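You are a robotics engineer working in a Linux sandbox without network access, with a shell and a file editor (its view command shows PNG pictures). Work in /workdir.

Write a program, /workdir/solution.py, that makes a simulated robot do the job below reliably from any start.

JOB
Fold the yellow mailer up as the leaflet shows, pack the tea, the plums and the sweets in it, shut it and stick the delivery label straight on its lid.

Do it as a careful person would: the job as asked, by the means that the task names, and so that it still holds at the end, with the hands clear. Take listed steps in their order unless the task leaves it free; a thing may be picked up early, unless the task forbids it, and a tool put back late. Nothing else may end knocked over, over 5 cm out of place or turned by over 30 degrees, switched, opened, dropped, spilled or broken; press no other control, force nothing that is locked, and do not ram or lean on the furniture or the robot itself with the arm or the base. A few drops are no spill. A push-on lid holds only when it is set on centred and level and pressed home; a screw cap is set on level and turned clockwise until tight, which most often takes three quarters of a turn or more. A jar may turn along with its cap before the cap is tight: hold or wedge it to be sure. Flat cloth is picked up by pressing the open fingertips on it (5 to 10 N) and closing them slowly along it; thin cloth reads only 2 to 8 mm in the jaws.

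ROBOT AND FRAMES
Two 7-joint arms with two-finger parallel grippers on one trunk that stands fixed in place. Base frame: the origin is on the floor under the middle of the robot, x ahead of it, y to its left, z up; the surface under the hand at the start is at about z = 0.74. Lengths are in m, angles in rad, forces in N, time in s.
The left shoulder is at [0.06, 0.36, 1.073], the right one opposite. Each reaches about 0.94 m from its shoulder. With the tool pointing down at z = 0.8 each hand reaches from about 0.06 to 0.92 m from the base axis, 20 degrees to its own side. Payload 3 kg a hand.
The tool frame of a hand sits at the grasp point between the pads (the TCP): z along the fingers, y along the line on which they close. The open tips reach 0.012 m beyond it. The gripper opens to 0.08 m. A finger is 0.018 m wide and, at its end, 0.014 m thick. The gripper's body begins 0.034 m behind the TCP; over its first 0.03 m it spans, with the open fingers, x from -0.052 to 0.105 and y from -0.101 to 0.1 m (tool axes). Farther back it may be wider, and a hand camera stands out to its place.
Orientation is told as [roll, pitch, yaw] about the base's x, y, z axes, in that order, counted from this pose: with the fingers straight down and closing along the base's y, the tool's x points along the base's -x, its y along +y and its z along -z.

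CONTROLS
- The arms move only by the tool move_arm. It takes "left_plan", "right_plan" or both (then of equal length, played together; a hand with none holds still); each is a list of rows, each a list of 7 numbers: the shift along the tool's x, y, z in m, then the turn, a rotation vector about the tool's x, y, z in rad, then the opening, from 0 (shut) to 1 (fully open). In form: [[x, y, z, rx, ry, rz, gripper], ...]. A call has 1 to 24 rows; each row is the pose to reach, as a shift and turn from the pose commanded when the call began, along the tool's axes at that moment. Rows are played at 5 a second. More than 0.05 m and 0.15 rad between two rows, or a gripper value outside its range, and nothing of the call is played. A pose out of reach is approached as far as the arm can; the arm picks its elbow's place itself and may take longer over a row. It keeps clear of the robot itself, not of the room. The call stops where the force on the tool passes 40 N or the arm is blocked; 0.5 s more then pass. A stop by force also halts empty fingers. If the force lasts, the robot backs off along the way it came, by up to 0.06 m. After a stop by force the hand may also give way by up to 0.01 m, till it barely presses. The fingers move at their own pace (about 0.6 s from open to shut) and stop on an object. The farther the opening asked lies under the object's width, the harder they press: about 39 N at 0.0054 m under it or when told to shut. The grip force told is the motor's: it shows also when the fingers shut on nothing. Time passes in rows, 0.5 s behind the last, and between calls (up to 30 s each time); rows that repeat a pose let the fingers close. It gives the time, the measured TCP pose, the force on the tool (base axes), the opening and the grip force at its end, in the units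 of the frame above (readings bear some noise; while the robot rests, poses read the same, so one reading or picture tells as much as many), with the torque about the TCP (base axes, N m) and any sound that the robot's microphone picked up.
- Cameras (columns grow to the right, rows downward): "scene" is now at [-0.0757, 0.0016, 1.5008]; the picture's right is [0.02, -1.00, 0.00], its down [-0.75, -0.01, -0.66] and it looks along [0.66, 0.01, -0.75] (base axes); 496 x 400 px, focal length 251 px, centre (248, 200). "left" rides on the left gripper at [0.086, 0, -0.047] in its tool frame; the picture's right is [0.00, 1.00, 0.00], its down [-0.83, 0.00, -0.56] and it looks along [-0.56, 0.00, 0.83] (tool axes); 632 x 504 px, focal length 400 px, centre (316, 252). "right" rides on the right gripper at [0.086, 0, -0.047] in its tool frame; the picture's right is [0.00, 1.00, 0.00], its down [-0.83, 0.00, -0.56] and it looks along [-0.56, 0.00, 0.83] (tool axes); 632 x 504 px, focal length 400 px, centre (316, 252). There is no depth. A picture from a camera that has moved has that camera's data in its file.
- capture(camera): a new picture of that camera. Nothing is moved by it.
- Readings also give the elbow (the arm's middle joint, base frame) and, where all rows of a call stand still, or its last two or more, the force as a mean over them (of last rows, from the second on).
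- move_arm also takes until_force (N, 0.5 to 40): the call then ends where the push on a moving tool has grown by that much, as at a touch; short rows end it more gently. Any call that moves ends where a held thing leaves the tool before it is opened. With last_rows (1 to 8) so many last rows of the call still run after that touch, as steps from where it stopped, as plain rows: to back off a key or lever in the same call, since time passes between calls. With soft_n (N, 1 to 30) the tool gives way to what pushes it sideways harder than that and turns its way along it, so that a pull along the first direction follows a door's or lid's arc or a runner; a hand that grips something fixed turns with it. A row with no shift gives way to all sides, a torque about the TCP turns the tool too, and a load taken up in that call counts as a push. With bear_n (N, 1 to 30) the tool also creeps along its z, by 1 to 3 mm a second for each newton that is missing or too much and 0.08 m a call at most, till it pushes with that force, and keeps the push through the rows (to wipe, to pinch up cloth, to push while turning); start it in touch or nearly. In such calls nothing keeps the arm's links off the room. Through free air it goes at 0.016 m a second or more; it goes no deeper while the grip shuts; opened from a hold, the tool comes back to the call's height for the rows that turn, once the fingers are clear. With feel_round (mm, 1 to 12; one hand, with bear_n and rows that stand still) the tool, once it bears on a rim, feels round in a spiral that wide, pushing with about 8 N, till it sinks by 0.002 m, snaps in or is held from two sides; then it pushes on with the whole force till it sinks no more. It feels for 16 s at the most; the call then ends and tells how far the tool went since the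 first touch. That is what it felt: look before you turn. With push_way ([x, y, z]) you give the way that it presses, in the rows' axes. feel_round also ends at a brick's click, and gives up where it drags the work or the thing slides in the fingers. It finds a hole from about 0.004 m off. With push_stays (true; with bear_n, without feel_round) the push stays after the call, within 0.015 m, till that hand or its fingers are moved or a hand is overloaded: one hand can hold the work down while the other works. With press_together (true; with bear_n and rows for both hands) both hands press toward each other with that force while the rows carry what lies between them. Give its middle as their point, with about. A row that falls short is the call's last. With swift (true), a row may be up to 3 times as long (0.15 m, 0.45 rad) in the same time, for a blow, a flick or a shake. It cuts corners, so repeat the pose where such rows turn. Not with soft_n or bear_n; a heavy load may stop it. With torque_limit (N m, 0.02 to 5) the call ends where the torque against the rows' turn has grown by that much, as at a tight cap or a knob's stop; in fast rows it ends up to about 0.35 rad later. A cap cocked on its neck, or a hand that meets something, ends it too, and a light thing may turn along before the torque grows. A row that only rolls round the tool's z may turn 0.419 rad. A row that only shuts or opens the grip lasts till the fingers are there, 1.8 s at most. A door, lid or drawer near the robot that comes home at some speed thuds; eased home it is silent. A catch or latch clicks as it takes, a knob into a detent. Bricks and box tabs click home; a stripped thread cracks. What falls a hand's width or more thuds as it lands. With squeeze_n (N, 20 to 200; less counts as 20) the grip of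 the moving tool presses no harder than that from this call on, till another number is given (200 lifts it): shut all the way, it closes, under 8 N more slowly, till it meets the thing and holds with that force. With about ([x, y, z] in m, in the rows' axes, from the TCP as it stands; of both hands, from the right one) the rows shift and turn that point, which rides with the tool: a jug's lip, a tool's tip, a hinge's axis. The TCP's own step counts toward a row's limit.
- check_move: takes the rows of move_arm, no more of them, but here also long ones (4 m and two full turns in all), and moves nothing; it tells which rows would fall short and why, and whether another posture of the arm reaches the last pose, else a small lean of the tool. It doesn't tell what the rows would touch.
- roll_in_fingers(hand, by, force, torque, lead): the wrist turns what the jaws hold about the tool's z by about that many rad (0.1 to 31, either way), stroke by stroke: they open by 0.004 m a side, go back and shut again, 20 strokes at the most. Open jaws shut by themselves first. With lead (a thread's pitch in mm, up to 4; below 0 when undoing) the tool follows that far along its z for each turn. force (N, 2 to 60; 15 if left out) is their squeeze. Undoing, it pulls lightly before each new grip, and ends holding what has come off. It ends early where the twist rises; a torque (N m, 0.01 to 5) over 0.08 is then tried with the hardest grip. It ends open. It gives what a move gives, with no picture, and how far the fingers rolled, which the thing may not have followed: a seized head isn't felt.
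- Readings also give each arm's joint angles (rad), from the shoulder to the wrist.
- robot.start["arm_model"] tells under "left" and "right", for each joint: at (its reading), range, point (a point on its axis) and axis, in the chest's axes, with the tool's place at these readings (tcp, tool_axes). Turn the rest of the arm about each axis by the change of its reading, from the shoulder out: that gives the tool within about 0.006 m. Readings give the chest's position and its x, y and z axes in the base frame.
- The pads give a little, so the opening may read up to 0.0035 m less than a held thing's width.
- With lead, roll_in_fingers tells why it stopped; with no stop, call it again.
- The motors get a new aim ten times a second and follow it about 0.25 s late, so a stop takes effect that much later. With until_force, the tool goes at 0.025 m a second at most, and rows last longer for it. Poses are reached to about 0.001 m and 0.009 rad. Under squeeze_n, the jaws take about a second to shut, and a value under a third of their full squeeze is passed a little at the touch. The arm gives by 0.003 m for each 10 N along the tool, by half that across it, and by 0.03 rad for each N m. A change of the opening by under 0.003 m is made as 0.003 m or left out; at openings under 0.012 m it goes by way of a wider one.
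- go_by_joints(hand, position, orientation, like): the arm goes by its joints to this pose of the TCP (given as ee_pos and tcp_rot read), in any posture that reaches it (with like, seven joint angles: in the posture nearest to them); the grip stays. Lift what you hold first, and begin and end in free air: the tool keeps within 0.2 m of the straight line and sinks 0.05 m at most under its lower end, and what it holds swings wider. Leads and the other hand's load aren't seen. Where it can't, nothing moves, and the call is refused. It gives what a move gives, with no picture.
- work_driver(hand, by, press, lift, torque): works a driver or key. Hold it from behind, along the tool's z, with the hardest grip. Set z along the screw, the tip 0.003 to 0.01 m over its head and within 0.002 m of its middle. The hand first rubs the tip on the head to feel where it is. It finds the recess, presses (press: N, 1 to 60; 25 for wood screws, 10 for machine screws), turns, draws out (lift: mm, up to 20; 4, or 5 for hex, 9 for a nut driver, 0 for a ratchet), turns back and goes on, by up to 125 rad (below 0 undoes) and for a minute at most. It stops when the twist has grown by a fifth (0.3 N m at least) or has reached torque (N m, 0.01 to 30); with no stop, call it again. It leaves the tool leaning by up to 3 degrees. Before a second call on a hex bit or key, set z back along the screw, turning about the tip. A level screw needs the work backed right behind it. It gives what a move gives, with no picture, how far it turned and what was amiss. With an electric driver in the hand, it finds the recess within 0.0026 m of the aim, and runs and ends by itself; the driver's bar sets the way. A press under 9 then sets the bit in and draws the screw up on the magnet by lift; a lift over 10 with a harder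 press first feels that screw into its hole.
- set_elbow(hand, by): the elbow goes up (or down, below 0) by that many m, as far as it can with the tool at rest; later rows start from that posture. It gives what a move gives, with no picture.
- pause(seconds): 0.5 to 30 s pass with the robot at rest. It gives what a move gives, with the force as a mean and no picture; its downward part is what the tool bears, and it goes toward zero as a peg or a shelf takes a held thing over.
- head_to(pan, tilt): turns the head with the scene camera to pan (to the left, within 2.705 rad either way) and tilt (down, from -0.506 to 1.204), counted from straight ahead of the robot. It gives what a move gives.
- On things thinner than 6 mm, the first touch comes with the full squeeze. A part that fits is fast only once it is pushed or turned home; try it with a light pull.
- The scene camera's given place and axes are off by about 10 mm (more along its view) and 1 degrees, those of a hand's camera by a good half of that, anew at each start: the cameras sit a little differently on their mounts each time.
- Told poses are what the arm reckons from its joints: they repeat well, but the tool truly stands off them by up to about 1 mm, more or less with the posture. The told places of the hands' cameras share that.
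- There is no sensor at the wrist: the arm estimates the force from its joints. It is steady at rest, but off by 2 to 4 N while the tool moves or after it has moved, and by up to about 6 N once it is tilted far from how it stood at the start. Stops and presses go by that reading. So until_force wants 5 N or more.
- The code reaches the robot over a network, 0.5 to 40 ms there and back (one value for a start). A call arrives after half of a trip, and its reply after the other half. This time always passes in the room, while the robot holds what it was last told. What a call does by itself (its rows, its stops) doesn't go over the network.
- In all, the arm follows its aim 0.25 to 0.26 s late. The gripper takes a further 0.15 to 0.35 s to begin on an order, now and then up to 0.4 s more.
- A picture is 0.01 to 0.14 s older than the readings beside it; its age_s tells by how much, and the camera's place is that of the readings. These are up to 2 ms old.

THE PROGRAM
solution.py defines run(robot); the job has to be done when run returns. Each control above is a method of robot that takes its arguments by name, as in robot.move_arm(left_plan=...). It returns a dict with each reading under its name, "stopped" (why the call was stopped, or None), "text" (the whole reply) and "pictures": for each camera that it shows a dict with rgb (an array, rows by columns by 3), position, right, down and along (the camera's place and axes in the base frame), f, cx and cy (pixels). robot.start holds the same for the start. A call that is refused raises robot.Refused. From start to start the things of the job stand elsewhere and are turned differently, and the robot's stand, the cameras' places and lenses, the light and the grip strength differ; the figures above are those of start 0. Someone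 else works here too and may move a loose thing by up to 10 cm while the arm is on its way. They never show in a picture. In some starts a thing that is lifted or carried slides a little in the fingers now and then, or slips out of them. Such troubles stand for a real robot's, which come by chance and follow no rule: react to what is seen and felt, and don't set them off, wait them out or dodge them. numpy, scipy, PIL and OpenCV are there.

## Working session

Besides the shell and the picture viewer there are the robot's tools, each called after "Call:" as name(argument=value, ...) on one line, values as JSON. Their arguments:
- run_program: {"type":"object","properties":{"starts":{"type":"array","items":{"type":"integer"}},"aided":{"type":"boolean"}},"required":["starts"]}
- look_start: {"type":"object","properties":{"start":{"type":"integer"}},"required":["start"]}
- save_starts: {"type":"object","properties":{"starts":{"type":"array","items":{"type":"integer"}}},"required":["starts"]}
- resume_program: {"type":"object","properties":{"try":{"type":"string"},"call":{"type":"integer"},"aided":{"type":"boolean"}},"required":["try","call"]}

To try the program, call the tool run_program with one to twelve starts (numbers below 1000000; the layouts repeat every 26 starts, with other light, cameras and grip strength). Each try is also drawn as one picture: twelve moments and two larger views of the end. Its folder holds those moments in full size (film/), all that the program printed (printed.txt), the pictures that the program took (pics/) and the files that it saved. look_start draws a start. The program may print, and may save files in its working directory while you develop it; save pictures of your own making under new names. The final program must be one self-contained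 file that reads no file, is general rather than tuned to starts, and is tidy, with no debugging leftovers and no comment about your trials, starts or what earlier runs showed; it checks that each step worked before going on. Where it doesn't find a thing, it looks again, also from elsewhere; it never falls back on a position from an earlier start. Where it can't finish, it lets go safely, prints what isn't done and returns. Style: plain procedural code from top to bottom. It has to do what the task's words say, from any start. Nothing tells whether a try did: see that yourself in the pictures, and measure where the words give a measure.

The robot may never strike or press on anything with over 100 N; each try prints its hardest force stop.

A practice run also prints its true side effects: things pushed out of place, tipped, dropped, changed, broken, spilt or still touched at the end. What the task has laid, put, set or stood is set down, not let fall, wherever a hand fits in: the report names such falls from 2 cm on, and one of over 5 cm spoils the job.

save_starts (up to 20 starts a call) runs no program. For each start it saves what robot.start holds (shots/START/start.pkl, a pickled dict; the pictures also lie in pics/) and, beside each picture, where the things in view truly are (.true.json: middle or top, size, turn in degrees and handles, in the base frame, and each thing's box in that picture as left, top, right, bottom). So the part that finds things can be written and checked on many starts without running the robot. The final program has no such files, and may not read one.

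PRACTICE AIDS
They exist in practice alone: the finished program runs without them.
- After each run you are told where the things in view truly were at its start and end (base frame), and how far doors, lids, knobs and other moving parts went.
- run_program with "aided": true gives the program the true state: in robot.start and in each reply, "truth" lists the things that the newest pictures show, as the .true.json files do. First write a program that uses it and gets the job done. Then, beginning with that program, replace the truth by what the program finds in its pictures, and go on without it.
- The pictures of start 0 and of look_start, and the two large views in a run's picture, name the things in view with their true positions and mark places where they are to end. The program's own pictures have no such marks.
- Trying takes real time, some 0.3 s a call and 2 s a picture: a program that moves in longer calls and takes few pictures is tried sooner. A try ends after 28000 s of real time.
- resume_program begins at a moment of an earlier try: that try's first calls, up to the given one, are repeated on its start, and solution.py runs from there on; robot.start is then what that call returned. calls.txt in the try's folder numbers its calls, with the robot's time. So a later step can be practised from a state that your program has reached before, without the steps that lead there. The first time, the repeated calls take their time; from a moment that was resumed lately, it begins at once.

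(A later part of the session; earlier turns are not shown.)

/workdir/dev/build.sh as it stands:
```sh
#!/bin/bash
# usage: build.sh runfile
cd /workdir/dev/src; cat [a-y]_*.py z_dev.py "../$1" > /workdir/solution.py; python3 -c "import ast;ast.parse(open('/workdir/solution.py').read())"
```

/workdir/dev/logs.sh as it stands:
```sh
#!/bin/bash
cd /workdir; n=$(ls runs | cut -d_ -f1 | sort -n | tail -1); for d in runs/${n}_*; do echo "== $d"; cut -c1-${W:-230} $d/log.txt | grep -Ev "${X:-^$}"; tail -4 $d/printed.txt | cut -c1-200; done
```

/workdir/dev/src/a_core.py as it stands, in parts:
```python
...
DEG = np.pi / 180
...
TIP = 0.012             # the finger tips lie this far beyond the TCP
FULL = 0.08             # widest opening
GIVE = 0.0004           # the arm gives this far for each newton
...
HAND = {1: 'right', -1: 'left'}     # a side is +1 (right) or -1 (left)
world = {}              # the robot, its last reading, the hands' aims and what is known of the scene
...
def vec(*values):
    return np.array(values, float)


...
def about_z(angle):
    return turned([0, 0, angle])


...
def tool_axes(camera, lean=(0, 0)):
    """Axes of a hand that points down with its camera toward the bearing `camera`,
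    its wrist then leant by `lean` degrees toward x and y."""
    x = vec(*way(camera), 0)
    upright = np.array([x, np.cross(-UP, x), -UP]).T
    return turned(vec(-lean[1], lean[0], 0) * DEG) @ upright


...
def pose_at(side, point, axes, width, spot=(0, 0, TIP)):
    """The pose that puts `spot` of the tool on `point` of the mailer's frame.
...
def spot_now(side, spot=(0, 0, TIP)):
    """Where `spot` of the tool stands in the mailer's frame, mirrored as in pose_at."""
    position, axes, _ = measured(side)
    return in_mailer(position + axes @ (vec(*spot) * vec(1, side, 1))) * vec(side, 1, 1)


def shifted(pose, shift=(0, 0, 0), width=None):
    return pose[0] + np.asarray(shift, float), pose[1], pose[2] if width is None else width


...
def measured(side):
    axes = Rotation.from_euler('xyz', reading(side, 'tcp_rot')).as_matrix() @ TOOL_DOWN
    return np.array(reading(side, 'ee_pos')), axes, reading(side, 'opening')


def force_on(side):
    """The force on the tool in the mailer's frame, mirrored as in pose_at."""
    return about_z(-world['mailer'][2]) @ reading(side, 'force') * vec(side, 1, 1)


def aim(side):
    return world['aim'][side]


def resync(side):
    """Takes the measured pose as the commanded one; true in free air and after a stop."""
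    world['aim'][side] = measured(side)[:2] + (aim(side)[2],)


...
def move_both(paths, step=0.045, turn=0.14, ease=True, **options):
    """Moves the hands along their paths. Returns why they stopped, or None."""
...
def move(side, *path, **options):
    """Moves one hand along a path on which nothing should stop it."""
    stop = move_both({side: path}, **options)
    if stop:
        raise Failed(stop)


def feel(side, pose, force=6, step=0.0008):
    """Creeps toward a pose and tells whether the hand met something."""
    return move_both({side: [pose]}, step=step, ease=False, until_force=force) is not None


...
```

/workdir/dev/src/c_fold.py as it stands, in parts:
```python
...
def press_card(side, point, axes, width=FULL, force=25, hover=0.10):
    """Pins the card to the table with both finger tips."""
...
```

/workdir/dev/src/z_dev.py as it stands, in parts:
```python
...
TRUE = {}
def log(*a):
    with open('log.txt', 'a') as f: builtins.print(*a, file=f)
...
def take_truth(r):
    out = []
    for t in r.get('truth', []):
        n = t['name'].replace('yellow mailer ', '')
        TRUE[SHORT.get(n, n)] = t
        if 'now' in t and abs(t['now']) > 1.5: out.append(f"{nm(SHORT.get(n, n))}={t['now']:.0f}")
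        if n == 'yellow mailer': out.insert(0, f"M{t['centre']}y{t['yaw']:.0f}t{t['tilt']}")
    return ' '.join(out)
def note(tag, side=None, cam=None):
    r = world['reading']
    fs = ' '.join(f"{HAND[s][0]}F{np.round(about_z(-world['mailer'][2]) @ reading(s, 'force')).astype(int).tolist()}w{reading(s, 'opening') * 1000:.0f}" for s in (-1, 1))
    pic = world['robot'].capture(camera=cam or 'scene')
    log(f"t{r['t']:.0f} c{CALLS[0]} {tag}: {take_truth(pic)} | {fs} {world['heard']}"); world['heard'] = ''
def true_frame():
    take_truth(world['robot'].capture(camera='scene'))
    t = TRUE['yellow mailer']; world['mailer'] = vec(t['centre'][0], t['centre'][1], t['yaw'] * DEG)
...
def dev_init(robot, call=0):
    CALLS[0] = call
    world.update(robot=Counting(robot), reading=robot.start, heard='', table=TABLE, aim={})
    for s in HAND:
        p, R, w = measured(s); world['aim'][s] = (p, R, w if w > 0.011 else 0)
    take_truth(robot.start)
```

```bash
cd /workdir && cat >> dev/src/z_dev.py <<'E'
def variant(robot):
    P = np.array([[0.5622, 0.2962], [0.6199, 0.2059], [0.5531, 0.1758], [0.6185, 0.2164], [0.6262, 0.252], [0.4825, 0.2557]])
    return int(np.argmin(np.linalg.norm(P - robot.start['left_ee_pos'][:2], axis=1)))
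E
cat > dev/r2.py <<'E'

def run(robot):
    dev_init(robot); true_frame()
    lean, tilt, h, push, speed = [(0, -3, 0.0003, 11, 1), (10, -3, 0.0003, 11, 1), (0, -3, -0.0008, 11, 1), (0, -2.4, 0.0003, 8, 1), (0, -3, 0.0003, 14, 1), (0, -6, 0.0003, 11, 1)][variant(robot)]
    log('variant', lean, tilt, h, push)
    move_both({s: [pose_at(s, (0.2, -0.04, 0.1), tool_axes(0, (10, 0)), FULL)] for s in HAND})
    press_card(-1, (0.045, 0.035), tool_axes(0, (19, 0)), 0.07)
    move(1, pose_at(1, (0.16, -0.09, 0.05), tool_axes(0, (0, 0)), FULL))
    axes, spot = tool_axes(0, (lean, tilt)), (0.009 * (lean > 0), FULL / 2, TIP)
    at = lambda y, z: pose_at(1, (0.07, y, z), axes, FULL, spot)
    for trial in range(3):
        true_frame()
        move(1, at(-0.127, 0.012)); resync(1); move(1, at(-0.127, 0.004), step=0.004)
        feel(1, at(-0.127, -0.004)); z0 = spot_now(1, spot)[2]; log('touch', round(z0, 4), force_on(1), 'front', TRUE['front']['now'])
        z = z0 + h
        move(1, at(-0.126, z0 + 0.002), at(-0.123, z), at(-0.123, z), at(-0.123, z), step=0.002); idle = force_on(1)
        d = push * GIVE
        move(1, at(-0.119 + d, z), at(-0.119 + d, z), at(-0.119 + d, z), step=0.0015, ease=False)
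        for k in range(2):
            d += (push + (force_on(1) - idle)[1]) * GIVE
            move(1, *[at(-0.119 + d, z)] * 4)
        log('  d', round(d, 4), idle, force_on(1), spot_now(1, spot))
        r = 0.061 - d
        for rise in (0.002, 0.004, 0.006, 0.008, 0.010, 0.012, 0.014, 0.017, 0.02, 0.025):
            a = rise / r
            move(1, at(-0.058 - r * np.cos(a), z + r * np.sin(a)), step=0.002, ease=False)
            take_truth(robot.capture(camera='right')); th = TRUE['front']['now']; p = spot_now(1, spot)
            log('  ', rise, 'th', th, 'under', round(1000 * (0.003 + 0.061 * np.sin(th * DEG) - p[2]), 1), 'y', round(p[1], 4), (force_on(1) - idle).round(1))
            if th < rise / 0.061 / DEG - 6: break
        else:
            return
        move(1, at(-0.127, z0 + 0.012), step=0.004)
E
dev/build.sh r2.py
```

```text
(no output)
```

Call:
run_program(starts=[7,33,59,85,111,137], aided=true)

```text
start 7: the program ran to its end; ended at 63 s after 74 calls; force stops 0; side effects: order box is still touched; order box back is still touched; picture: runs/039_start7/film.png
truly, at the start (base frame, m): yellow mailer middle [0.483, -0.07, 0.741], turned -92.0 degrees; tea middle [0.6, 0.191, 0.752], turned 150.0 degrees; yellow mailer inside top [0.487, -0.07, 0.743], turned -92.0 degrees; plums middle [0.604, 0.305, 0.751], turned 93.0 degrees; sweets middle [0.434, 0.243, 0.749], turned 127.0 degrees; delivery label middle [0.54, -0.504, 0.815], turned -68.0 degrees; yellow mailer right lid wing middle [0.654, -0.186, 0.741], turned to 0.0 degrees (shut 90.0, open 0.0); yellow mailer right back ear middle [0.565, -0.193, 0.741], turned to 0.0 degrees (shut 90.0, open 0.0); yellow mailer lid middle [0.657, -0.076, 0.741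], turned to -0.0 degrees (shut 90.0, open 0.0); yellow mailer back wall middle [0.571, -0.073, 0.741], turned to -0.0 degrees (shut 90.0, open 0.0); yellow mailer right outer wall middle [0.478, -0.199, 0.741], turned to -0.0 degrees (shut 90.0, open 0.0); yellow mailer tuck flap middle [0.74, -0.08, 0.741], turned to -0.0 degrees (shut 90.0, open 0.0); yellow mailer right inner wall middle [0.475, -0.266, 0.741], turned to 0.0 degrees (shut 90.0, open 0.0); yellow mailer left inner wall middle [0.491, 0.126, 0.741], turned to 0.0 degrees (shut 90.0, open 0.0); yellow mailer left lid wing middle [0.662, 0.033, 0.741], turned to 0.0 degrees (shut 90.0, open 0.0); yellow mailer left wall top middle [0.489, 0.093, 0.741], turned to 0.0 degrees (shut 90.0, open 0.0)
truly, at the end (base frame, m): yellow mailer middle [0.493, -0.07, 0.741], turned -89.0 degrees; tea middle [0.6, 0.191, 0.752], turned 150.0 degrees; yellow mailer inside top [0.497, -0.07, 0.743], turned -89.0 degrees; plums middle [0.604, 0.305, 0.751], turned 93.0 degrees; sweets middle [0.434, 0.243, 0.749], turned 127.0 degrees; delivery label middle [0.54, -0.504, 0.815], turned -68.0 degrees; yellow mailer right front ear middle [0.408, -0.192, 0.742], turned to 0.0 degrees (shut 90.0, open 0.0); yellow mailer front wall middle [0.405, -0.072, 0.742], turned to 0.0 degrees (shut 90.0, open 0.0); yellow mailer back wall middle [0.581, -0.069, 0.741], turned to -0.0 degrees (shut 90.0, open 0.0); yellow mailer left outer wall middle [0.49, 0.059, 0.742], turned to 0.0 degrees (shut 90.0, open 0.0); yellow mailer left back ear middle [0.577, 0.052, 0.742], turned to 0.0 degrees (shut 90.0, open 0.0); yellow mailer right outer wall middle [0.495, -0.199, 0.742], turned to 0.0 degrees (shut 90.0, open 0.0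); yellow mailer left wall top middle [0.49, 0.093, 0.742], turned to -0.0 degrees (shut 90.0, open 0.0); yellow mailer left front ear middle [0.404, 0.049, 0.742], turned to 0.0 degrees (shut 90.0, open 0.0); yellow mailer lid middle [0.667, -0.067, 0.741], turned to 0.0 degrees (shut 90.0, open 0.0); yellow mailer left inner wall middle [0.489, 0.126, 0.742], turned to -0.0 degrees (shut 90.0, open 0.0)
truly, parts that move: yellow mailer right lid wing turns from 90 (shut) to 0 (open) degrees: 0 at the start, 0 to 0 on the way, 0 at the end; yellow mailer right back ear turns from 90 (shut) to 0 (open) degrees: 0 at the start, 0 to 0 on the way, 0 at the end; yellow mailer lid turns from 90 (shut) to 0 (open) degrees: -0 at the start, -0 to -0 on the way, 0 at the end; yellow mailer back wall turns from 90 (shut) to 0 (open) degrees: -0 at the start, -0 to -0 on the way, -0 at the end; yellow mailer right outer wall turns from 90 (shut) to 0 (open) degrees: -0 at the start, -0 to -0 on the way, 0 at the end; yellow mailer tuck flap turns from 90 (shut) to 0 (open) degrees: -0 at the start, -0 to -0 on the way, -0 at the end; yellow mailer right inner wall turns from 90 (shut) to 0 (open) degrees: 0 at the start, 0 to 0 on the way, -0 at the end; yellow mailer left inner wall turns from 90 (shut) to 0 (open) degrees: 0 at the start, 0 to 0 on the way, -0 at the end

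start 33: the program ran to its end; ended at 66 s after 82 calls; force stops 0; side effects: order box is still touched; order box back is still touched; picture: runs/039_start33/film.png
truly, at the start (base frame, m): yellow mailer middle [0.483, -0.07, 0.741], turned -92.0 degrees; tea middle [0.6, 0.191, 0.752], turned 150.0 degrees; yellow mailer inside top [0.487, -0.07, 0.743], turned -92.0 degrees; plums middle [0.604, 0.305, 0.751], turned 93.0 degrees; sweets middle [0.434, 0.243, 0.749], turned 127.0 degrees; delivery label middle [0.54, -0.504, 0.815], turned -68.0 degrees; yellow mailer right back ear middle [0.565, -0.193, 0.741], turned to 0.0 degrees (shut 90.0, open 0.0); yellow mailer right lid wing middle [0.654, -0.186, 0.741], turned to 0.0 degrees (shut 90.0, open 0.0); yellow mailer left inner wall middle [0.491, 0.126, 0.741], turned to 0.0 degrees (shut 90.0, open 0.0); yellow mailer right inner wall middle [0.475, -0.266, 0.741], turned to 0.0 degrees (shut 90.0, open 0.0); yellow mailer left back ear middle [0.574, 0.047, 0.741], turned to 0.0 degrees (shut 90.0, open 0.0); label feeder middle [0.58, -0.488, 0.777], turned -68.0 degrees; yellow mailer left lid wing middle [0.662, 0.033, 0.741], turned to 0.0 degrees (shut 90.0, open 0.0); yellow mailer right outer wall middle [0.478, -0.199, 0.741], turned to -0.0 degrees (shut 90.0, open 0.0); yellow mailer left outer wall middle [0.488, 0.059, 0.741], turned to -0.0 degrees (shut 90.0, open 0.0); yellow mailer lid middle [0.657, -0.076, 0.741], turned to -0.0 degrees (shut 90.0, open 0.0)
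truly, at the end (base frame, m): yellow mailer middle [0.49, -0.071, 0.741], turned -90.0 degrees; tea middle [0.6, 0.191, 0.752], turned 150.0 degrees; yellow mailer inside top [0.494, -0.071, 0.743], turned -90.0 degrees; plums middle [0.604, 0.305, 0.751], turned 93.0 degrees; sweets middle [0.434, 0.243, 0.749], turned 127.0 degrees; delivery label middle [0.54, -0.504, 0.815], turned -68.0 degrees; yellow mailer right front ear middle [0.403, -0.191, 0.742], turned to 0.0 degrees (shut 90.0, open 0.0); yellow mailer front wall middle [0.403, -0.071, 0.742], turned to 0.0 degrees (shut 90.0, open 0.0); yellow mailer back wall middle [0.578, -0.072, 0.741], turned to -0.0 degrees (shut 90.0, open 0.0); yellow mailer left outer wall middle [0.491, 0.058, 0.742], turned to 0.0 degrees (shut 90.0, open 0.0); yellow mailer left back ear middle [0.578, 0.049, 0.742], turned to 0.0 degrees (shut 90.0, open 0.0); yellow mailer right outer wall middle [0.49, -0.2, 0.742], turned to 0.0 degrees (shut 90.0, open 0.0); yellow mailer left front ear middle [0.404, 0.05, 0.742], turned to 0.0 degrees (shut 90.0, open 0.0); yellow mailer lid middle [0.665, -0.072, 0.742], turned to 0.0 degrees (shut 90.0, open 0.0); yellow mailer left inner wall middle [0.491, 0.125, 0.742], turned to -0.0 degrees (shut 90.0, open 0.0); yellow mailer left lid wing middle [0.666, 0.037, 0.742], turned to 0.0 degrees (shut 90.0, open 0.0)
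truly, parts that move: yellow mailer right back ear turns from 90 (shut) to 0 (open) degrees: 0 at the start, 0 to 0 on the way, 0 at the end; yellow mailer right lid wing turns from 90 (shut) to 0 (open) degrees: 0 at the start, 0 to 0 on the way, 0 at the end; yellow mailer left inner wall turns from 90 (shut) to 0 (open) degrees: 0 at the start, 0 to 0 on the way, -0 at the end; yellow mailer right inner wall turns from 90 (shut) to 0 (open) degrees: 0 at the start, 0 to 0 on the way, -0 at the end; yellow mailer left back ear turns from 90 (shut) to 0 (open) degrees: 0 at the start, 0 to 0 on the way, 0 at the end; yellow mailer left lid wing turns from 90 (shut) to 0 (open) degrees: 0 at the start, 0 to 0 on the way, 0 at the end; yellow mailer right outer wall turns from 90 (shut) to 0 (open) degrees: -0 at the start, -0 to -0 on the way, 0 at the end; yellow mailer left outer wall turns from 90 (shut) to 0 (open) degrees: -0 at the start, -0 to -0 on the way, 0 at the end

start 59: the program ran to its end; ended at 67 s after 80 calls; force stops 0; side effects: order box is still touched; order box back is still touched; picture: runs/039_start59/film.png
truly, at the start (base frame, m): yellow mailer middle [0.483, -0.07, 0.741], turned -92.0 degrees; tea middle [0.6, 0.191, 0.752], turned 150.0 degrees; yellow mailer inside top [0.487, -0.07, 0.743], turned -92.0 degrees; plums middle [0.604, 0.305, 0.751], turned 93.0 degrees; sweets middle [0.434, 0.243, 0.749], turned 127.0 degrees; delivery label middle [0.54, -0.504, 0.815], turned -68.0 degrees; yellow mailer right back ear middle [0.565, -0.193, 0.741], turned to 0.0 degrees (shut 90.0, open 0.0); yellow mailer right inner wall middle [0.475, -0.266, 0.741], turned to 0.0 degrees (shut 90.0, open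 0.0); yellow mailer right wall top middle [0.477, -0.232, 0.741], turned to 0.0 degrees (shut 90.0, open 0.0); yellow mailer right lid wing middle [0.654, -0.186, 0.741], turned to 0.0 degrees (shut 90.0, open 0.0); yellow mailer right outer wall middle [0.478, -0.199, 0.741], turned to -0.0 degrees (shut 90.0, open 0.0); yellow mailer left inner wall middle [0.491, 0.126, 0.741], turned to 0.0 degrees (shut 90.0, open 0.0); label feeder middle [0.58, -0.488, 0.777], turned -68.0 degrees; yellow mailer left wall top middle [0.489, 0.093, 0.741], turned to 0.0 degrees (shut 90.0, open 0.0); yellow mailer left back ear middle [0.574, 0.047, 0.741], turned to 0.0 degrees (shut 90.0, open 0.0); yellow mailer left outer wall middle [0.488, 0.059, 0.741], turned to -0.0 degrees (shut 90.0, open 0.0)
truly, at the end (base frame, m): yellow mailer middle [0.493, -0.071, 0.741], turned -89.0 degrees; tea middle [0.6, 0.191, 0.752], turned 150.0 degrees; yellow mailer inside top [0.497, -0.071, 0.743], turned -89.0 degrees; plums middle [0.604, 0.305, 0.751], turned 93.0 degrees; sweets middle [0.434, 0.243, 0.749], turned 127.0 degrees; delivery label middle [0.54, -0.504, 0.815], turned -68.0 degrees; yellow mailer right front ear middle [0.408, -0.193, 0.742], turned to 0.0 degrees (shut 90.0, open 0.0); yellow mailer front wall middle [0.405, -0.072, 0.742], turned to 0.1 degrees (shut 90.0, open 0.0); yellow mailer back wall middle [0.581, -0.069, 0.741], turned to -0.0 degrees (shut 90.0, open 0.0); yellow mailer left outer wall middle [0.491, 0.058, 0.742], turned to 0.0 degrees (shut 90.0, open 0.0); yellow mailer left back ear middle [0.577, 0.051, 0.742], turned to 0.0 degrees (shut 90.0, open 0.0); yellow mailer right outer wall middle [0.495, -0.2, 0.742], turned to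 0.0 degrees (shut 90.0, open 0.0); yellow mailer left wall top middle [0.49, 0.092, 0.742], turned to -0.0 degrees (shut 90.0, open 0.0); yellow mailer left front ear middle [0.404, 0.048, 0.742], turned to 0.0 degrees (shut 90.0, open 0.0); yellow mailer lid middle [0.667, -0.068, 0.741], turned to 0.0 degrees (shut 90.0, open 0.0); yellow mailer left inner wall middle [0.489, 0.125, 0.742], turned to -0.0 degrees (shut 90.0, open 0.0)
truly, parts that move: yellow mailer right back ear turns from 90 (shut) to 0 (open) degrees: 0 at the start, 0 to 0 on the way, 0 at the end; yellow mailer right inner wall turns from 90 (shut) to 0 (open) degrees: 0 at the start, 0 to 0 on the way, -0 at the end; yellow mailer right wall top turns from 90 (shut) to 0 (open) degrees: 0 at the start, 0 to 0 on the way, -0 at the end; yellow mailer right lid wing turns from 90 (shut) to 0 (open) degrees: 0 at the start, 0 to 0 on the way, 0 at the end; yellow mailer right outer wall turns from 90 (shut) to 0 (open) degrees: -0 at the start, -0 to -0 on the way, 0 at the end; yellow mailer left inner wall turns from 90 (shut) to 0 (open) degrees: 0 at the start, 0 to 0 on the way, -0 at the end; yellow mailer left wall top turns from 90 (shut) to 0 (open) degrees: 0 at the start, 0 to 0 on the way, -0 at the end; yellow mailer left back ear turns from 90 (shut) to 0 (open) degrees: 0 at the start, 0 to 0 on the way, 0 at the end

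start 85: the program ran to its end; ended at 63 s after 72 calls; force stops 0; side effects: order box is still touched; order box back is still touched; picture: runs/039_start85/film.png
truly, at the start (base frame, m): yellow mailer middle [0.483, -0.07, 0.741], turned -92.0 degrees; tea middle [0.6, 0.191, 0.752], turned 150.0 degrees; yellow mailer inside top [0.487, -0.07, 0.743], turned -92.0 degrees; plums middle [0.604, 0.305, 0.751], turned 93.0 degrees; sweets middle [0.434, 0.243, 0.749], turned 127.0 degrees; delivery label middle [0.54, -0.504, 0.815], turned -68.0 degrees; yellow mailer right wall top middle [0.477, -0.233, 0.741], turned to 0.0 degrees (shut 90.0, open 0.0); yellow mailer right inner wall middle [0.475, -0.266, 0.741], turned to 0.0 degrees (shut 90.0, open 0.0); yellow mailer right outer wall middle [0.478, -0.199, 0.741], turned to -0.0 degrees (shut 90.0, open 0.0); yellow mailer right back ear middle [0.565, -0.194, 0.741], turned to 0.0 degrees (shut 90.0, open 0.0); yellow mailer right front ear middle [0.392, -0.187, 0.741], turned to -0.0 degrees (shut 90.0, open 0.0); yellow mailer right lid wing middle [0.654, -0.186, 0.741], turned to 0.0 degrees (shut 90.0, open 0.0); yellow mailer back wall middle [0.571, -0.073, 0.741], turned to -0.0 degrees (shut 90.0, open 0.0); yellow mailer left inner wall middle [0.491, 0.126, 0.741], turned to 0.0 degrees (shut 90.0, open 0.0); label feeder middle [0.58, -0.488, 0.777], turned -68.0 degrees; yellow mailer left back ear middle [0.574, 0.047, 0.741], turned to 0.0 degrees (shut 90.0, open 0.0)
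truly, at the end (base frame, m): yellow mailer middle [0.488, -0.071, 0.741], turned -91.0 degrees; tea middle [0.6, 0.191, 0.752], turned 150.0 degrees; yellow mailer inside top [0.492, -0.071, 0.743], turned -91.0 degrees; plums middle [0.604, 0.305, 0.751], turned 93.0 degrees; sweets middle [0.434, 0.243, 0.749], turned 127.0 degrees; delivery label middle [0.54, -0.504, 0.815], turned -68.0 degrees; yellow mailer right front ear middle [0.4, -0.19, 0.742], turned to 0.0 degrees (shut 90.0, open 0.0); yellow mailer front wall middle [0.401, -0.07, 0.742], turned to 0.0 degrees (shut 90.0, open 0.0); yellow mailer back wall middle [0.576, -0.072, 0.741], turned to -0.0 degrees (shut 90.0, open 0.0); yellow mailer left outer wall middle [0.49, 0.058, 0.742], turned to 0.0 degrees (shut 90.0, open 0.0); yellow mailer left back ear middle [0.576, 0.048, 0.742], turned to 0.0 degrees (shut 90.0, open 0.0); yellow mailer right outer wall middle [0.487, -0.2, 0.742], turned to 0.0 degrees (shut 90.0, open 0.0); yellow mailer left wall top middle [0.49, 0.092, 0.742], turned to -0.0 degrees (shut 90.0, open 0.0); yellow mailer left front ear middle [0.403, 0.05, 0.742], turned to 0.0 degrees (shut 90.0, open 0.0); yellow mailer lid middle [0.663, -0.073, 0.742], turned to 0.0 degrees (shut 90.0, open 0.0); yellow mailer left inner wall middle [0.491, 0.125, 0.742], turned to -0.0 degrees (shut 90.0, open 0.0)
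truly, parts that move: yellow mailer right wall top turns from 90 (shut) to 0 (open) degrees: 0 at the start, 0 to 0 on the way, 0 at the end; yellow mailer right inner wall turns from 90 (shut) to 0 (open) degrees: 0 at the start, 0 to 0 on the way, 0 at the end; yellow mailer right outer wall turns from 90 (shut) to 0 (open) degrees: -0 at the start, -0 to -0 on the way, 0 at the end; yellow mailer right back ear turns from 90 (shut) to 0 (open) degrees: 0 at the start, 0 to 0 on the way, 0 at the end; yellow mailer right front ear turns from 90 (shut) to 0 (open) degrees: -0 at the start, -0 to -0 on the way, 0 at the end; yellow mailer right lid wing turns from 90 (shut) to 0 (open) degrees: 0 at the start, 0 to 0 on the way, 0 at the end; yellow mailer back wall turns from 90 (shut) to 0 (open) degrees: -0 at the start, -0 to -0 on the way, -0 at the end; yellow mailer left inner wall turns from 90 (shut) to 0 (open) degrees: 0 at the start, 0 to 0 on the way, -0 at the end

start 111: the program crashed; ended at 46 s after 51 calls; force stops 1, the hardest at 40 N; side effects: order box is still touched; order box back is still touched; picture: runs/039_start111/film.png
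truly, at the start (base frame, m): yellow mailer middle [0.483, -0.07, 0.741], turned -92.0 degrees; tea middle [0.6, 0.191, 0.752], turned 150.0 degrees; yellow mailer inside top [0.487, -0.07, 0.743], turned -92.0 degrees; plums middle [0.604, 0.305, 0.751], turned 93.0 degrees; sweets middle [0.434, 0.243, 0.749], turned 127.0 degrees; delivery label middle [0.54, -0.504, 0.815], turned -68.0 degrees; yellow mailer left inner wall middle [0.491, 0.126, 0.741], turned to 0.0 degrees (shut 90.0, open 0.0); yellow mailer right back ear middle [0.565, -0.194, 0.741], turned to 0.0 degrees (shut 90.0, open 0.0); yellow mailer right outer wall middle [0.478, -0.199, 0.741], turned to -0.0 degrees (shut 90.0, open 0.0); yellow mailer right wall top middle [0.477, -0.233, 0.741], turned to 0.0 degrees (shut 90.0, open 0.0); yellow mailer left wall top middle [0.489, 0.093, 0.741], turned to 0.0 degrees (shut 90.0, open 0.0); yellow mailer left back ear middle [0.574, 0.047, 0.741], turned to 0.0 degrees (shut 90.0, open 0.0); yellow mailer right inner wall middle [0.475, -0.266, 0.741], turned to 0.0 degrees (shut 90.0, open 0.0); yellow mailer back wall middle [0.571, -0.073, 0.741], turned to -0.0 degrees (shut 90.0, open 0.0); yellow mailer left lid wing middle [0.662, 0.033, 0.741], turned to 0.0 degrees (shut 90.0, open 0.0); yellow mailer right lid wing middle [0.654, -0.186, 0.741], turned to 0.0 degrees (shut 90.0, open 0.0)
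truly, at the end (base frame, m): yellow mailer middle [0.49, -0.071, 0.741], turned -90.0 degrees; tea middle [0.6, 0.191, 0.752], turned 150.0 degrees; yellow mailer inside top [0.494, -0.071, 0.743], turned -90.0 degrees; plums middle [0.604, 0.305, 0.751], turned 93.0 degrees; sweets middle [0.434, 0.243, 0.749], turned 127.0 degrees; delivery label middle [0.54, -0.504, 0.815], turned -68.0 degrees; yellow mailer right front ear middle [0.404, -0.191, 0.742], turned to 0.0 degrees (shut 90.0, open 0.0); yellow mailer back wall middle [0.578, -0.07, 0.741], turned to -0.0 degrees (shut 90.0, open 0.0); yellow mailer front wall middle [0.402, -0.071, 0.742], turned to 0.0 degrees (shut 90.0, open 0.0); yellow mailer left outer wall middle [0.49, 0.058, 0.742], turned to 0.0 degrees (shut 90.0, open 0.0); yellow mailer left back ear middle [0.576, 0.05, 0.742], turned to 0.0 degrees (shut 90.0, open 0.0); yellow mailer right outer wall middle [0.49, -0.2, 0.742], turned to 0.0 degrees (shut 90.0, open 0.0); yellow mailer left wall top middle [0.489, 0.092, 0.742], turned to -0.0 degrees (shut 90.0, open 0.0); yellow mailer left front ear middle [0.403, 0.049, 0.742], turned to 0.0 degrees (shut 90.0, open 0.0); yellow mailer lid middle [0.664, -0.07, 0.742], turned to 0.0 degrees (shut 90.0, open 0.0); yellow mailer left inner wall middle [0.489, 0.125, 0.742], turned to -0.0 degrees (shut 90.0, open 0.0)
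truly, parts that move: yellow mailer left inner wall turns from 90 (shut) to 0 (open) degrees: 0 at the start, 0 to 0 on the way, -0 at the end; yellow mailer right back ear turns from 90 (shut) to 0 (open) degrees: 0 at the start, 0 to 0 on the way, 0 at the end; yellow mailer right outer wall turns from 90 (shut) to 0 (open) degrees: -0 at the start, -0 to -0 on the way, 0 at the end; yellow mailer right wall top turns from 90 (shut) to 0 (open) degrees: 0 at the start, 0 to 0 on the way, -0 at the end; yellow mailer left wall top turns from 90 (shut) to 0 (open) degrees: 0 at the start, 0 to 0 on the way, -0 at the end; yellow mailer left back ear turns from 90 (shut) to 0 (open) degrees: 0 at the start, 0 to 0 on the way, 0 at the end; yellow mailer right inner wall turns from 90 (shut) to 0 (open) degrees: 0 at the start, 0 to 0 on the way, -0 at the end; yellow mailer back wall turns from 90 (shut) to 0 (open) degrees: -0 at the start, -0 to -0 on the way, -0 at the end
Traceback (most recent call last):
  File "solution.py", line 631, in run
    move(1, at(-0.058 - r * np.cos(a), z + r * np.sin(a)), step=0.002, ease=False)
    ~~~~^^^^^^^^^^^^^^^^^^^^^^^^^^^^^^^^^^^^^^^^^^^^^^^^^^^^^^^^^^^^^^^^^^^^^^^^^^
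  File "solution.py", line 177, in move
    raise Failed(stop)
<run_path>.Failed: stopped in row 2 (left hand): the force on the tool passed its limit at 40 N (the readings are from after the stop); the commanded pose is now the measured one

start 137: the program ran to its end; ended at 57 s after 58 calls; force stops 0; side effects: order box is still touched; order box back is still touched; picture: runs/039_start137/film.png
truly, at the start (base frame, m): yellow mailer middle [0.483, -0.07, 0.741], turned -92.0 degrees; tea middle [0.6, 0.191, 0.752], turned 150.0 degrees; yellow mailer inside top [0.487, -0.07, 0.743], turned -92.0 degrees; plums middle [0.604, 0.305, 0.751], turned 93.0 degrees; sweets middle [0.434, 0.243, 0.749], turned 127.0 degrees; delivery label middle [0.54, -0.504, 0.815], turned -68.0 degrees; yellow mailer right outer wall middle [0.478, -0.199, 0.741], turned to -0.0 degrees (shut 90.0, open 0.0); yellow mailer right back ear middle [0.565, -0.194, 0.741], turned to 0.0 degrees (shut 90.0, open 0.0); yellow mailer right wall top middle [0.477, -0.233, 0.741], turned to 0.0 degrees (shut 90.0, open 0.0); yellow mailer back wall middle [0.571, -0.073, 0.741], turned to -0.0 degrees (shut 90.0, open 0.0); yellow mailer left inner wall middle [0.491, 0.126, 0.741], turned to 0.0 degrees (shut 90.0, open 0.0); yellow mailer right inner wall middle [0.475, -0.266, 0.741], turned to 0.0 degrees (shut 90.0, open 0.0); yellow mailer right front ear middle [0.392, -0.187, 0.741], turned to -0.0 degrees (shut 90.0, open 0.0); yellow mailer front wall middle [0.395, -0.066, 0.741], turned to 0.0 degrees (shut 90.0, open 0.0); yellow mailer left wall top middle [0.489, 0.093, 0.741], turned to 0.0 degrees (shut 90.0, open 0.0); yellow mailer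 right lid wing middle [0.654, -0.186, 0.741], turned to 0.0 degrees (shut 90.0, open 0.0)
truly, at the end (base frame, m): yellow mailer middle [0.491, -0.072, 0.741], turned -89.0 degrees; tea middle [0.6, 0.191, 0.752], turned 150.0 degrees; yellow mailer inside top [0.495, -0.072, 0.743], turned -89.0 degrees; plums middle [0.604, 0.305, 0.751], turned 93.0 degrees; sweets middle [0.434, 0.243, 0.749], turned 127.0 degrees; delivery label middle [0.54, -0.504, 0.815], turned -68.0 degrees; yellow mailer right front ear middle [0.406, -0.193, 0.742], turned to 0.0 degrees (shut 90.0, open 0.0); yellow mailer back wall middle [0.579, -0.07, 0.741], turned to -0.0 degrees (shut 90.0, open 0.0); yellow mailer front wall middle [0.403, -0.073, 0.742], turned to 0.7 degrees (shut 90.0, open 0.0); yellow mailer left outer wall middle [0.489, 0.057, 0.742], turned to 0.0 degrees (shut 90.0, open 0.0); yellow mailer left back ear middle [0.576, 0.05, 0.742], turned to 0.0 degrees (shut 90.0, open 0.0); yellow mailer right outer wall middle [0.493, -0.201, 0.742], turned to 0.0 degrees (shut 90.0, open 0.0); yellow mailer left wall top middle [0.489, 0.091, 0.742], turned to -0.0 degrees (shut 90.0, open 0.0); yellow mailer left front ear middle [0.403, 0.048, 0.742], turned to 0.0 degrees (shut 90.0, open 0.0); yellow mailer lid middle [0.666, -0.069, 0.742], turned to 0.0 degrees (shut 90.0, open 0.0); yellow mailer left inner wall middle [0.489, 0.125, 0.742], turned to -0.0 degrees (shut 90.0, open 0.0)
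truly, parts that move: yellow mailer right outer wall turns from 90 (shut) to 0 (open) degrees: -0 at the start, -0 to -0 on the way, 0 at the end; yellow mailer right back ear turns from 90 (shut) to 0 (open) degrees: 0 at the start, 0 to 0 on the way, 0 at the end; yellow mailer right wall top turns from 90 (shut) to 0 (open) degrees: 0 at the start, 0 to 0 on the way, 0 at the end; yellow mailer back wall turns from 90 (shut) to 0 (open) degrees: -0 at the start, -0 to -0 on the way, -0 at the end; yellow mailer left inner wall turns from 90 (shut) to 0 (open) degrees: 0 at the start, 0 to 0 on the way, -0 at the end; yellow mailer right inner wall turns from 90 (shut) to 0 (open) degrees: 0 at the start, 0 to 0 on the way, -0 at the end; yellow mailer right front ear turns from 90 (shut) to 0 (open) degrees: -0 at the start, -0 to -0 on the way, 0 at the end; yellow mailer front wall turns from 90 (shut) to 0 (open) degrees: 0 at the start, 0 to 4.8 on the way, 0.7 at the end
```

```bash
cd /workdir && dev/logs.sh
```

```text
== runs/039_start111
variant 0 -3 0.0003 14
touch 0.0016 [ 0.3369  1.8129 -1.4   ] front 0.0
  d 0.0095 [ 0.2195  2.3091 -2.3   ] [ 2.8951 -8.4041  2.5   ] [ 0.0716 -0.1135  0.0017]
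   0.002 th 1.0 under 1.6 y -0.1124 [ 3.4 -8.5  1.3]
   0.004 th 2.9 under 1.6 y -0.1123 [ 2.8 -8.6  0.2]
   0.006 th 4.5 under 1.6 y -0.1122 [ 1.4 -8.4 -1.4]
   0.008 th 6.2 under 1.7 y -0.1118 [ 2.3 -8.3 -2.6]
   0.01 th 7.7 under 1.1 y -0.1112 [ 3.  -8.8 -1.6]
   0.012 th 0.1 under -10.4 y -0.1082 [ 1.  -1.3  0.1]
touch 0.0016 [ 0.5807  1.1103 -1.1   ] front 0.1
  d 0.0077 [ 0.2685  1.805  -0.4   ] [  1.3953 -11.1774   0.8   ] [ 0.0717 -0.1155  0.0013]
   0.002 th 0.7 under 1.5 y -0.1151 [  2.9 -10.6  -3.1]
   0.004 th 2.4 under 1.7 y -0.1151 [  2.9 -10.   -2.9]
   0.006 th 4.4 under 1.6 y -0.1148 [ 1.8 -9.6 -3.1]
   0.008 th 5.9 under 1.7 y -0.1146 [ 2.1 -8.1 -2.7]
   0.01 th 8.3 under 1.7 y -0.1137 [ 2.8 -8.1 -2.9]
   0.012 th 9.6 under 1.5 y -0.1136 [ 3.1 -8.3 -3. ]
   0.014 th 11.6 under 1.5 y -0.1129 [ 3.4 -9.  -2.9]
   STOP 38 stopped in row 2 (left hand): the force on the tool passed its limit at 40 N (the readings are from after the stop); the commanded pose is now the mea
    ~~~~^^^^^^^^^^^^^^^^^^^^^^^^^^^^^^^^^^^^^^^^^^^^^^^^^^^^^^^^^^^^^^^^^^^^^^^^^^
  File "solution.py", line 177, in move
    raise Failed(stop)
<run_path>.Failed: stopped in row 2 (left hand): the force on the tool passed its limit at 40 N (the readings are from after the stop); the commanded pose is now the measured one
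== runs/039_start137
variant 0 -6 0.0003 11
touch 0.0017 [-0.3998 -0.014  -0.1   ] front 0.0
  d 0.0084 [-0.6472 -1.5235 -0.3   ] [ 1.7412 -9.7452  1.1   ] [ 0.0706 -0.113   0.0016]
   0.002 th 1.1 under 1.1 y -0.1128 [ 2.7 -7.7 -1.3]
   0.004 th 2.8 under 1.1 y -0.1126 [ 2.4 -7.6 -1.6]
   0.006 th 4.8 under 1.4 y -0.1124 [ 2.2 -7.3 -2.9]
   0.008 th 0.4 under -6.5 y -0.1094 [-0.1 -1.9 -1.3]
touch 0.0022 [ 0.5401 -2.2909  0.7   ] front 0.4
  d 0.006 [-0.2825 -1.0051 -0.9   ] [ -0.3905 -12.0086   1.9   ] [ 0.0715 -0.1163  0.0015]
   0.002 th 0.9 under 1.4 y -0.1158 [ 0.7 -9.1  0.6]
   0.004 th 3.3 under 1.2 y -0.1157 [ 2.9 -8.8 -0.7]
   0.006 th 4.7 under 1.3 y -0.1153 [ 0.9 -8.3 -0.9]
   0.008 th 0.7 under -6.4 y -0.1109 [ 0.9 -1.6 -0.3]
touch 0.0018 [ 0.4 -0.2  1.6] front 0.7
  d 0.0067 [ 0.3 -1.9 -2. ] [  0.4 -11.9   1.1] [ 0.0711 -0.1164  0.0016]
   0.002 th 1.5 under 1.3 y -0.1161 [-0.  -9.5 -0.4]
   0.004 th 3.1 under 1.4 y -0.1157 [ 1.3 -8.8 -0.6]
   0.006 th 4.7 under 1.3 y -0.1154 [ 2. -8. -1.]
   0.008 th 0.7 under -5.8 y -0.1113 [-1.1 -1.5  0.4]
== runs/039_start33
variant 10 -3 0.0003 11
touch 0.0011 [-0.7729  2.0743  1.2   ] front 0.0
  d 0.0076 [-0.4788 -0.6171 -0.4   ] [ 1.3414 -9.7591  3.2   ] [ 0.0712 -0.1144  0.001 ]
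   0.002 th 1.0 under 2.0 y -0.1143 [ 1.7 -6.5  0.4]
   0.004 th 3.6 under 1.9 y -0.1142 [ 1.  -6.3 -1.3]
   0.006 th 4.6 under 1.9 y -0.114 [ 0.9 -5.9 -0.5]
   0.008 th 6.4 under 2.0 y -0.1139 [ 2.  -6.1 -2.1]
   0.01 th 8.2 under 1.9 y -0.113 [ 1.3 -7.1 -1.9]
   0.012 th 9.5 under 1.4 y -0.1128 [ 0. -7. -1.]
   0.014 th 0.0 under -12.2 y -0.1096 [0.6 0.7 1.7]
touch 0.0012 [-1.0033  0.1825  2.3   ] front 0.0
  d 0.0061 [ 0.6191 -1.0894  0.8   ] [ 1.1726 -9.881   0.7   ] [ 0.0706 -0.116   0.001 ]
   0.002 th 1.4 under 1.9 y -0.1161 [ 1.2 -7.8 -2.6]
   0.004 th 3.4 under 2.1 y -0.1158 [ 0.6 -6.8 -2. ]
   0.006 th 5.2 under 1.9 y -0.1155 [ 0.9 -5.8 -2.6]
   0.008 th 6.8 under 1.8 y -0.1155 [ 0.3 -6.6 -2.6]
   0.01 th 8.3 under 2.0 y -0.1153 [ 0.3 -5.5 -2.9]
   0.012 th 10.0 under 1.8 y -0.1149 [ 0.  -6.6 -3.1]
   0.014 th 11.9 under 2.0 y -0.1145 [ 1.8 -7.5 -3.8]
   0.017 th 14.1 under 1.8 y -0.1138 [ 0.5 -7.  -4.7]
   0.02 th 0.1 under -17.9 y -0.1085 [-1.3  0.4 -1.1]
touch 0.0009 [-0.3964 -0.207   0.7   ] front 0.1
  d 0.006 [-0.6017  0.0895  2.3   ] [  1.7865 -10.6704   3.4   ] [ 0.0704 -0.117   0.0012]
   0.002 th 0.8 under 1.6 y -0.117 [  3.1 -10.5  -2.3]
   0.004 th 2.8 under 1.9 y -0.1165 [ 4.8 -9.8 -2.4]
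   0.006 th 4.6 under 2.2 y -0.1165 [ 3.9 -8.6 -2.7]
   0.008 th 6.2 under 2.2 y -0.1165 [ 3.1 -7.2 -2.7]
   0.01 th 7.9 under 2.0 y -0.1162 [ 1.5 -6.7 -4.6]
   0.012 th 10.1 under 1.9 y -0.1157 [ 0.8 -7.1 -4.2]
   0.014 th 11.6 under 1.9 y -0.1151 [ 2.6 -8.4 -4.8]
   0.017 th 0.0 under -14.5 y -0.1107 [-0.6 -1.  -3.1]
== runs/039_start59
variant 0 -3 -0.0008 11
touch 0.0013 [ 0.4975 -2.7843 -0.8   ] front 0.0
  d 0.0087 [ 1.5968 -2.7459  1.1   ] [  1.3462 -12.7608   3.2   ] [ 0.0714 -0.1138  0.0008]
   0.002 th 0.1 under 2.2 y -0.1126 [ 3.3 -5.1 -1.6]
   0.004 th 1.7 under 2.0 y -0.1127 [ 2.6 -5.3 -2.6]
   0.006 th 3.4 under 2.0 y -0.1119 [ 3.9 -4.5 -3.6]
   0.008 th 5.1 under 2.0 y -0.1117 [ 2.9 -4.2 -4.2]
   0.01 th 7.0 under 2.0 y -0.1116 [ 1.  -3.4 -4.1]
   0.012 th 0.1 under -8.6 y -0.1083 [-2.1  0.6 -3.3]
touch 0.0012 [-0.0564 -2.5014 -0.8   ] front 0.1
  d 0.0076 [ 0.0681 -3.8994  1.5   ] [  0.8285 -13.0875   1.7   ] [ 0.071  -0.1162  0.0007]
   0.002 th 0.5 under 2.1 y -0.1148 [ 1.9 -7.2 -4.1]
   0.004 th 2.3 under 2.1 y -0.1146 [ 0.7 -3.7 -3.8]
   0.006 th 4.0 under 2.0 y -0.1145 [ 0.4 -2.7 -5.9]
   0.008 th 5.3 under 2.1 y -0.1142 [ 2.2 -5.6 -5.4]
   0.01 th 7.0 under 2.0 y -0.1143 [ 3.1 -4.2 -5. ]
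   0.012 th 9.1 under 2.1 y -0.1134 [ 3.8 -6.3 -4.6]
   0.014 th 10.5 under 2.0 y -0.1129 [ 3.4 -5.1 -4.1]
   0.017 th 0.0 under -13.8 y -0.1086 [-0.1  2.7 -3.2]
touch 0.001 [-0.1 -0.4 -1.6] front 0.0
  d 0.006 [ 0.1 -0.5  0.3] [ -0.2 -10.9   0.6] [ 0.0705 -0.117   0.001 ]
   0.002 th 0.5 under 1.8 y -0.1166 [ 0.1 -8.2 -2.4]
   0.004 th 1.9 under 2.1 y -0.1162 [-0.5 -9.1 -3.6]
   0.006 th 3.8 under 2.3 y -0.1156 [ 0.8 -6.6 -3.7]
   0.008 th 5.0 under 2.2 y -0.1157 [ 2.5 -9.  -3.4]
   0.01 th 7.0 under 2.0 y -0.1153 [ 2.2 -8.9 -2.9]
   0.012 th 9.0 under 2.0 y -0.1154 [ 1.4 -8.1 -3.5]
   0.014 th 11.0 under 2.0 y -0.1148 [ 1.8 -9.6 -4.6]
   0.017 th 13.1 under 2.0 y -0.1142 [ 2.8 -8.5 -5.8]
   0.02 th 0.1 under -17.1 y -0.1092 [-0.2 -0.6 -1.1]
== runs/039_start7
variant 0 -3 0.0003 11
touch 0.0009 [ 0.4788  0.6171 -0.9   ] front 0.0
  d 0.0079 [ 0.5137 -0.3823 -0.7   ] [ 2.2989 -8.525   0.7   ] [ 0.0711 -0.1148  0.0008]
   0.002 th 0.9 under 1.9 y -0.1138 [ 1.2 -6.5 -1.9]
   0.004 th 2.8 under 2.1 y -0.1136 [-0.3 -6.2 -2.7]
   0.006 th 4.2 under 2.1 y -0.1137 [ 0.8 -7.  -2.4]
   0.008 th 5.8 under 2.0 y -0.1134 [ 0.4 -6.1 -3.7]
   0.01 th 7.9 under 2.0 y -0.113 [ 0.7 -5.5 -3.9]
   0.012 th -0.0 under -10.2 y -0.1098 [ 0.3  0.1 -1.1]
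touch 0.0013 [-0.6964 -0.2122 -2.2   ] front 0.0
  d 0.0056 [ 0.5052 -0.2912 -1.    ] [  1.2093 -11.9807   1.2   ] [ 0.0708 -0.1167  0.0009]
   0.002 th 0.8 under 2.1 y -0.116 [ 1.3 -9.7 -0.3]
   0.004 th 2.6 under 2.2 y -0.1159 [ 1.8 -6.1 -1.1]
   0.006 th 4.6 under 2.3 y -0.1157 [ 1.6 -7.3 -2.1]
   0.008 th 6.0 under 1.9 y -0.1154 [-0.2 -7.1 -3.7]
   0.01 th 8.1 under 1.8 y -0.1152 [ 0.2 -5.6 -4.3]
   0.012 th -0.0 under -10.0 y -0.1111 [0.1 0.7 0.1]
touch 0.0012 [0.4 0.2 0. ] front 0.0
  d 0.0078 [-0.  -1.1 -0.3] [  2.  -11.1  -0.2] [ 0.0717 -0.1147  0.001 ]
   0.002 th 0.6 under 2.1 y -0.1149 [ 2.6 -9.3 -0.5]
   0.004 th 3.2 under 2.2 y -0.1146 [ 3.7 -8.9 -1.3]
   0.006 th 4.5 under 2.2 y -0.1145 [ 2.7 -7.5 -1.7]
   0.008 th 6.8 under 2.2 y -0.1141 [ 2.3 -8.1 -2.4]
   0.01 th 8.1 under 2.0 y -0.1139 [ 2.2 -7.8 -3.5]
   0.012 th 9.9 under 1.8 y -0.1128 [ 3.4 -7.  -4.2]
   0.014 th 11.6 under 1.9 y -0.1125 [ 3.7 -7.8 -4.1]
   0.017 th 0.0 under -14.8 y -0.1076 [ 0.9  0.8 -1.8]
== runs/039_start85
variant 0 -2.4 0.0003 8
touch 0.0013 [-0.6136  0.3788  2.4   ] front 0.0
  d 0.0046 [-1.6618  1.7431  2.9   ] [ 1.3633 -4.6553  2.8   ] [ 0.0708 -0.117   0.0009]
   0.002 th 1.2 under 1.9 y -0.1161 [ 4.4 -5.3 -2.4]
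   0.004 th 2.9 under 1.8 y -0.1159 [ 2.4 -4.1 -2.1]
   0.006 th 4.8 under 2.2 y -0.1159 [ 1.4 -5.3 -2.3]
   0.008 th 6.5 under 1.8 y -0.1157 [ 0.  -3.4 -1.6]
   0.01 th 0.2 under -7.3 y -0.1144 [ 0.8 -0.8  0.3]
touch 0.0013 [-0.2719 -0.81    3.    ] front 0.2
  d 0.0038 [2.2358 1.8792 3.9   ] [ 1.7224 -6.3438  3.3   ] [ 0.0709 -0.1172  0.001 ]
   0.002 th 1.5 under 2.2 y -0.1166 [-0.4 -4.8 -1.8]
   0.004 th 3.2 under 2.1 y -0.1164 [-2.7 -7.3 -2.7]
   0.006 th 5.1 under 2.1 y -0.1164 [-2.3 -6.5 -3.6]
   0.008 th 6.7 under 2.2 y -0.1161 [-2.4 -8.  -4.2]
   0.01 th 8.2 under 1.9 y -0.116 [-1.5 -6.2 -2.8]
   0.012 th -0.0 under -10.3 y -0.113 [-2.7 -0.6 -1.7]
touch 0.0011 [1.4718 1.6259 2.4   ] front 0.0
  d 0.0036 [0.5772 1.3103 3.1   ] [ 1.9114 -6.3676  4.7   ] [ 0.0707 -0.1176  0.0012]
   0.002 th 1.1 under 1.8 y -0.1175 [ 1.2 -8.3 -1.3]
   0.004 th 3.0 under 1.9 y -0.1172 [ 0.3 -7.3 -3. ]
   0.006 th 4.7 under 1.9 y -0.1173 [-0.1 -5.4 -1.9]
   0.008 th 6.7 under 1.9 y -0.1169 [ 0.1 -6.7 -3.3]
   0.01 th 8.3 under 1.7 y -0.1164 [-1.4 -6.6 -2.6]
   0.012 th 10.0 under 1.6 y -0.1163 [ 0.  -7.  -3.6]
   0.014 th 11.5 under 1.9 y -0.1161 [-0.9 -6.  -2.5]
   0.017 th 0.0 under -15.5 y -0.1123 [-1.4  0.1  0.1]
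```

```bash
cd /workdir
cat > dev/r2.py <<'E'

def run(robot):
    dev_init(robot); true_frame()
    mode, push, hold, hx, px, lean = [('fb', 11, 25, 0.04, 0.06, 8), ('fb', 11, 22, 0.03, 0.04, 16), ('bear', 12, 22, 0.03, 0.04, 16), ('bear', 10, 20, 0.03, 0.04, 16), ('fb', 10, 18, 0.03, 0.04, 16), ('ff', 10, 22, 0.03, 0.04, 16)][variant(robot)]
    log('variant', mode, push, hold, hx, px, lean)
    move_both({s: [pose_at(s, (0.2, -0.04, 0.1), tool_axes(0, (10, 0)), FULL)] for s in HAND})
    press_card(-1, (hx, 0.035), tool_axes(0, (19, 0)), 0.07, hold)
    move(1, pose_at(1, (0.16, -0.09, 0.05), tool_axes(0, (lean, 0)), FULL))
    axes, spot = tool_axes(0, (lean, -3)), (0.009, FULL / 2, TIP)
    at = lambda y, z: pose_at(1, (px, y, z), axes, FULL, spot)
    def show(tag):
        take_truth(robot.capture(camera='right')); th = TRUE['front']['now']; p = spot_now(1, spot)
        log('  ', tag, 'th', th, 'y', round(p[1], 4), 'z', round(p[2], 4), (force_on(1) - idle).round(1), force_on(-1).round())
    try:
        move(1, at(-0.127, 0.012)); resync(1); move(1, at(-0.127, 0.004), step=0.004)
        feel(1, at(-0.127, -0.004)); z0 = spot_now(1, spot)[2]; log('touch', round(z0, 4))
        z = z0 + 0.0002
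        move(1, at(-0.126, z0 + 0.002), at(-0.123, z), at(-0.123, z), at(-0.123, z), step=0.002); idle = force_on(1)
        r = 0.061 - push * GIVE
        arc = lambda a, r: at(-0.058 - r * np.cos(a * DEG), z + r * np.sin(a * DEG))
        normal = lambda a: -(force_on(1) - idle) @ vec(0, np.cos(a * DEG), -np.sin(a * DEG))
        move(1, *[arc(0, r)] * 3, step=0.0015, ease=False)
        if mode == 'bear':
            for a0, a1 in ((0, 20), (20, 40), (40, 58)):
                m = (a0 + a1) / 2 * DEG - 0.04
                push_way = [float(v) for v in aim(1)[1].T @ about_z(world['mailer'][2]) @ vec(0, np.cos(m), -np.sin(m))]
                p0 = aim(1)[0] - arc(a0, 0.061)[0]
                move(1, *[shifted(arc(a, 0.061), p0) for a in [a0] * 3 + list(np.linspace(a0, a1, 14))], ease=False, bear_n=push, push_way=push_way)
                show(a1); p = measured(1)[0]; world['aim'][1] = (p, axes if False else aim(1)[1], FULL)
        else:
            for a in (0, 0, 4, 8, 11, 14, 18, 25, 35, 45, 58):
                if mode == 'fb' or a == 0:
                    r -= np.clip((push - normal(max(a - 5, 0))) * GIVE, -0.0007, 0.002)
                elif a <= 14:
                    r -= 0.001
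                move(1, arc(a, r), arc(a, r), arc(a, r), step=0.002, ease=False)
                show('%d r%.4f' % (a, r))
    except Failed as e:
        log('FAILED', e)
    note('end')
E
dev/build.sh r2.py
```

```text
(no output)
```

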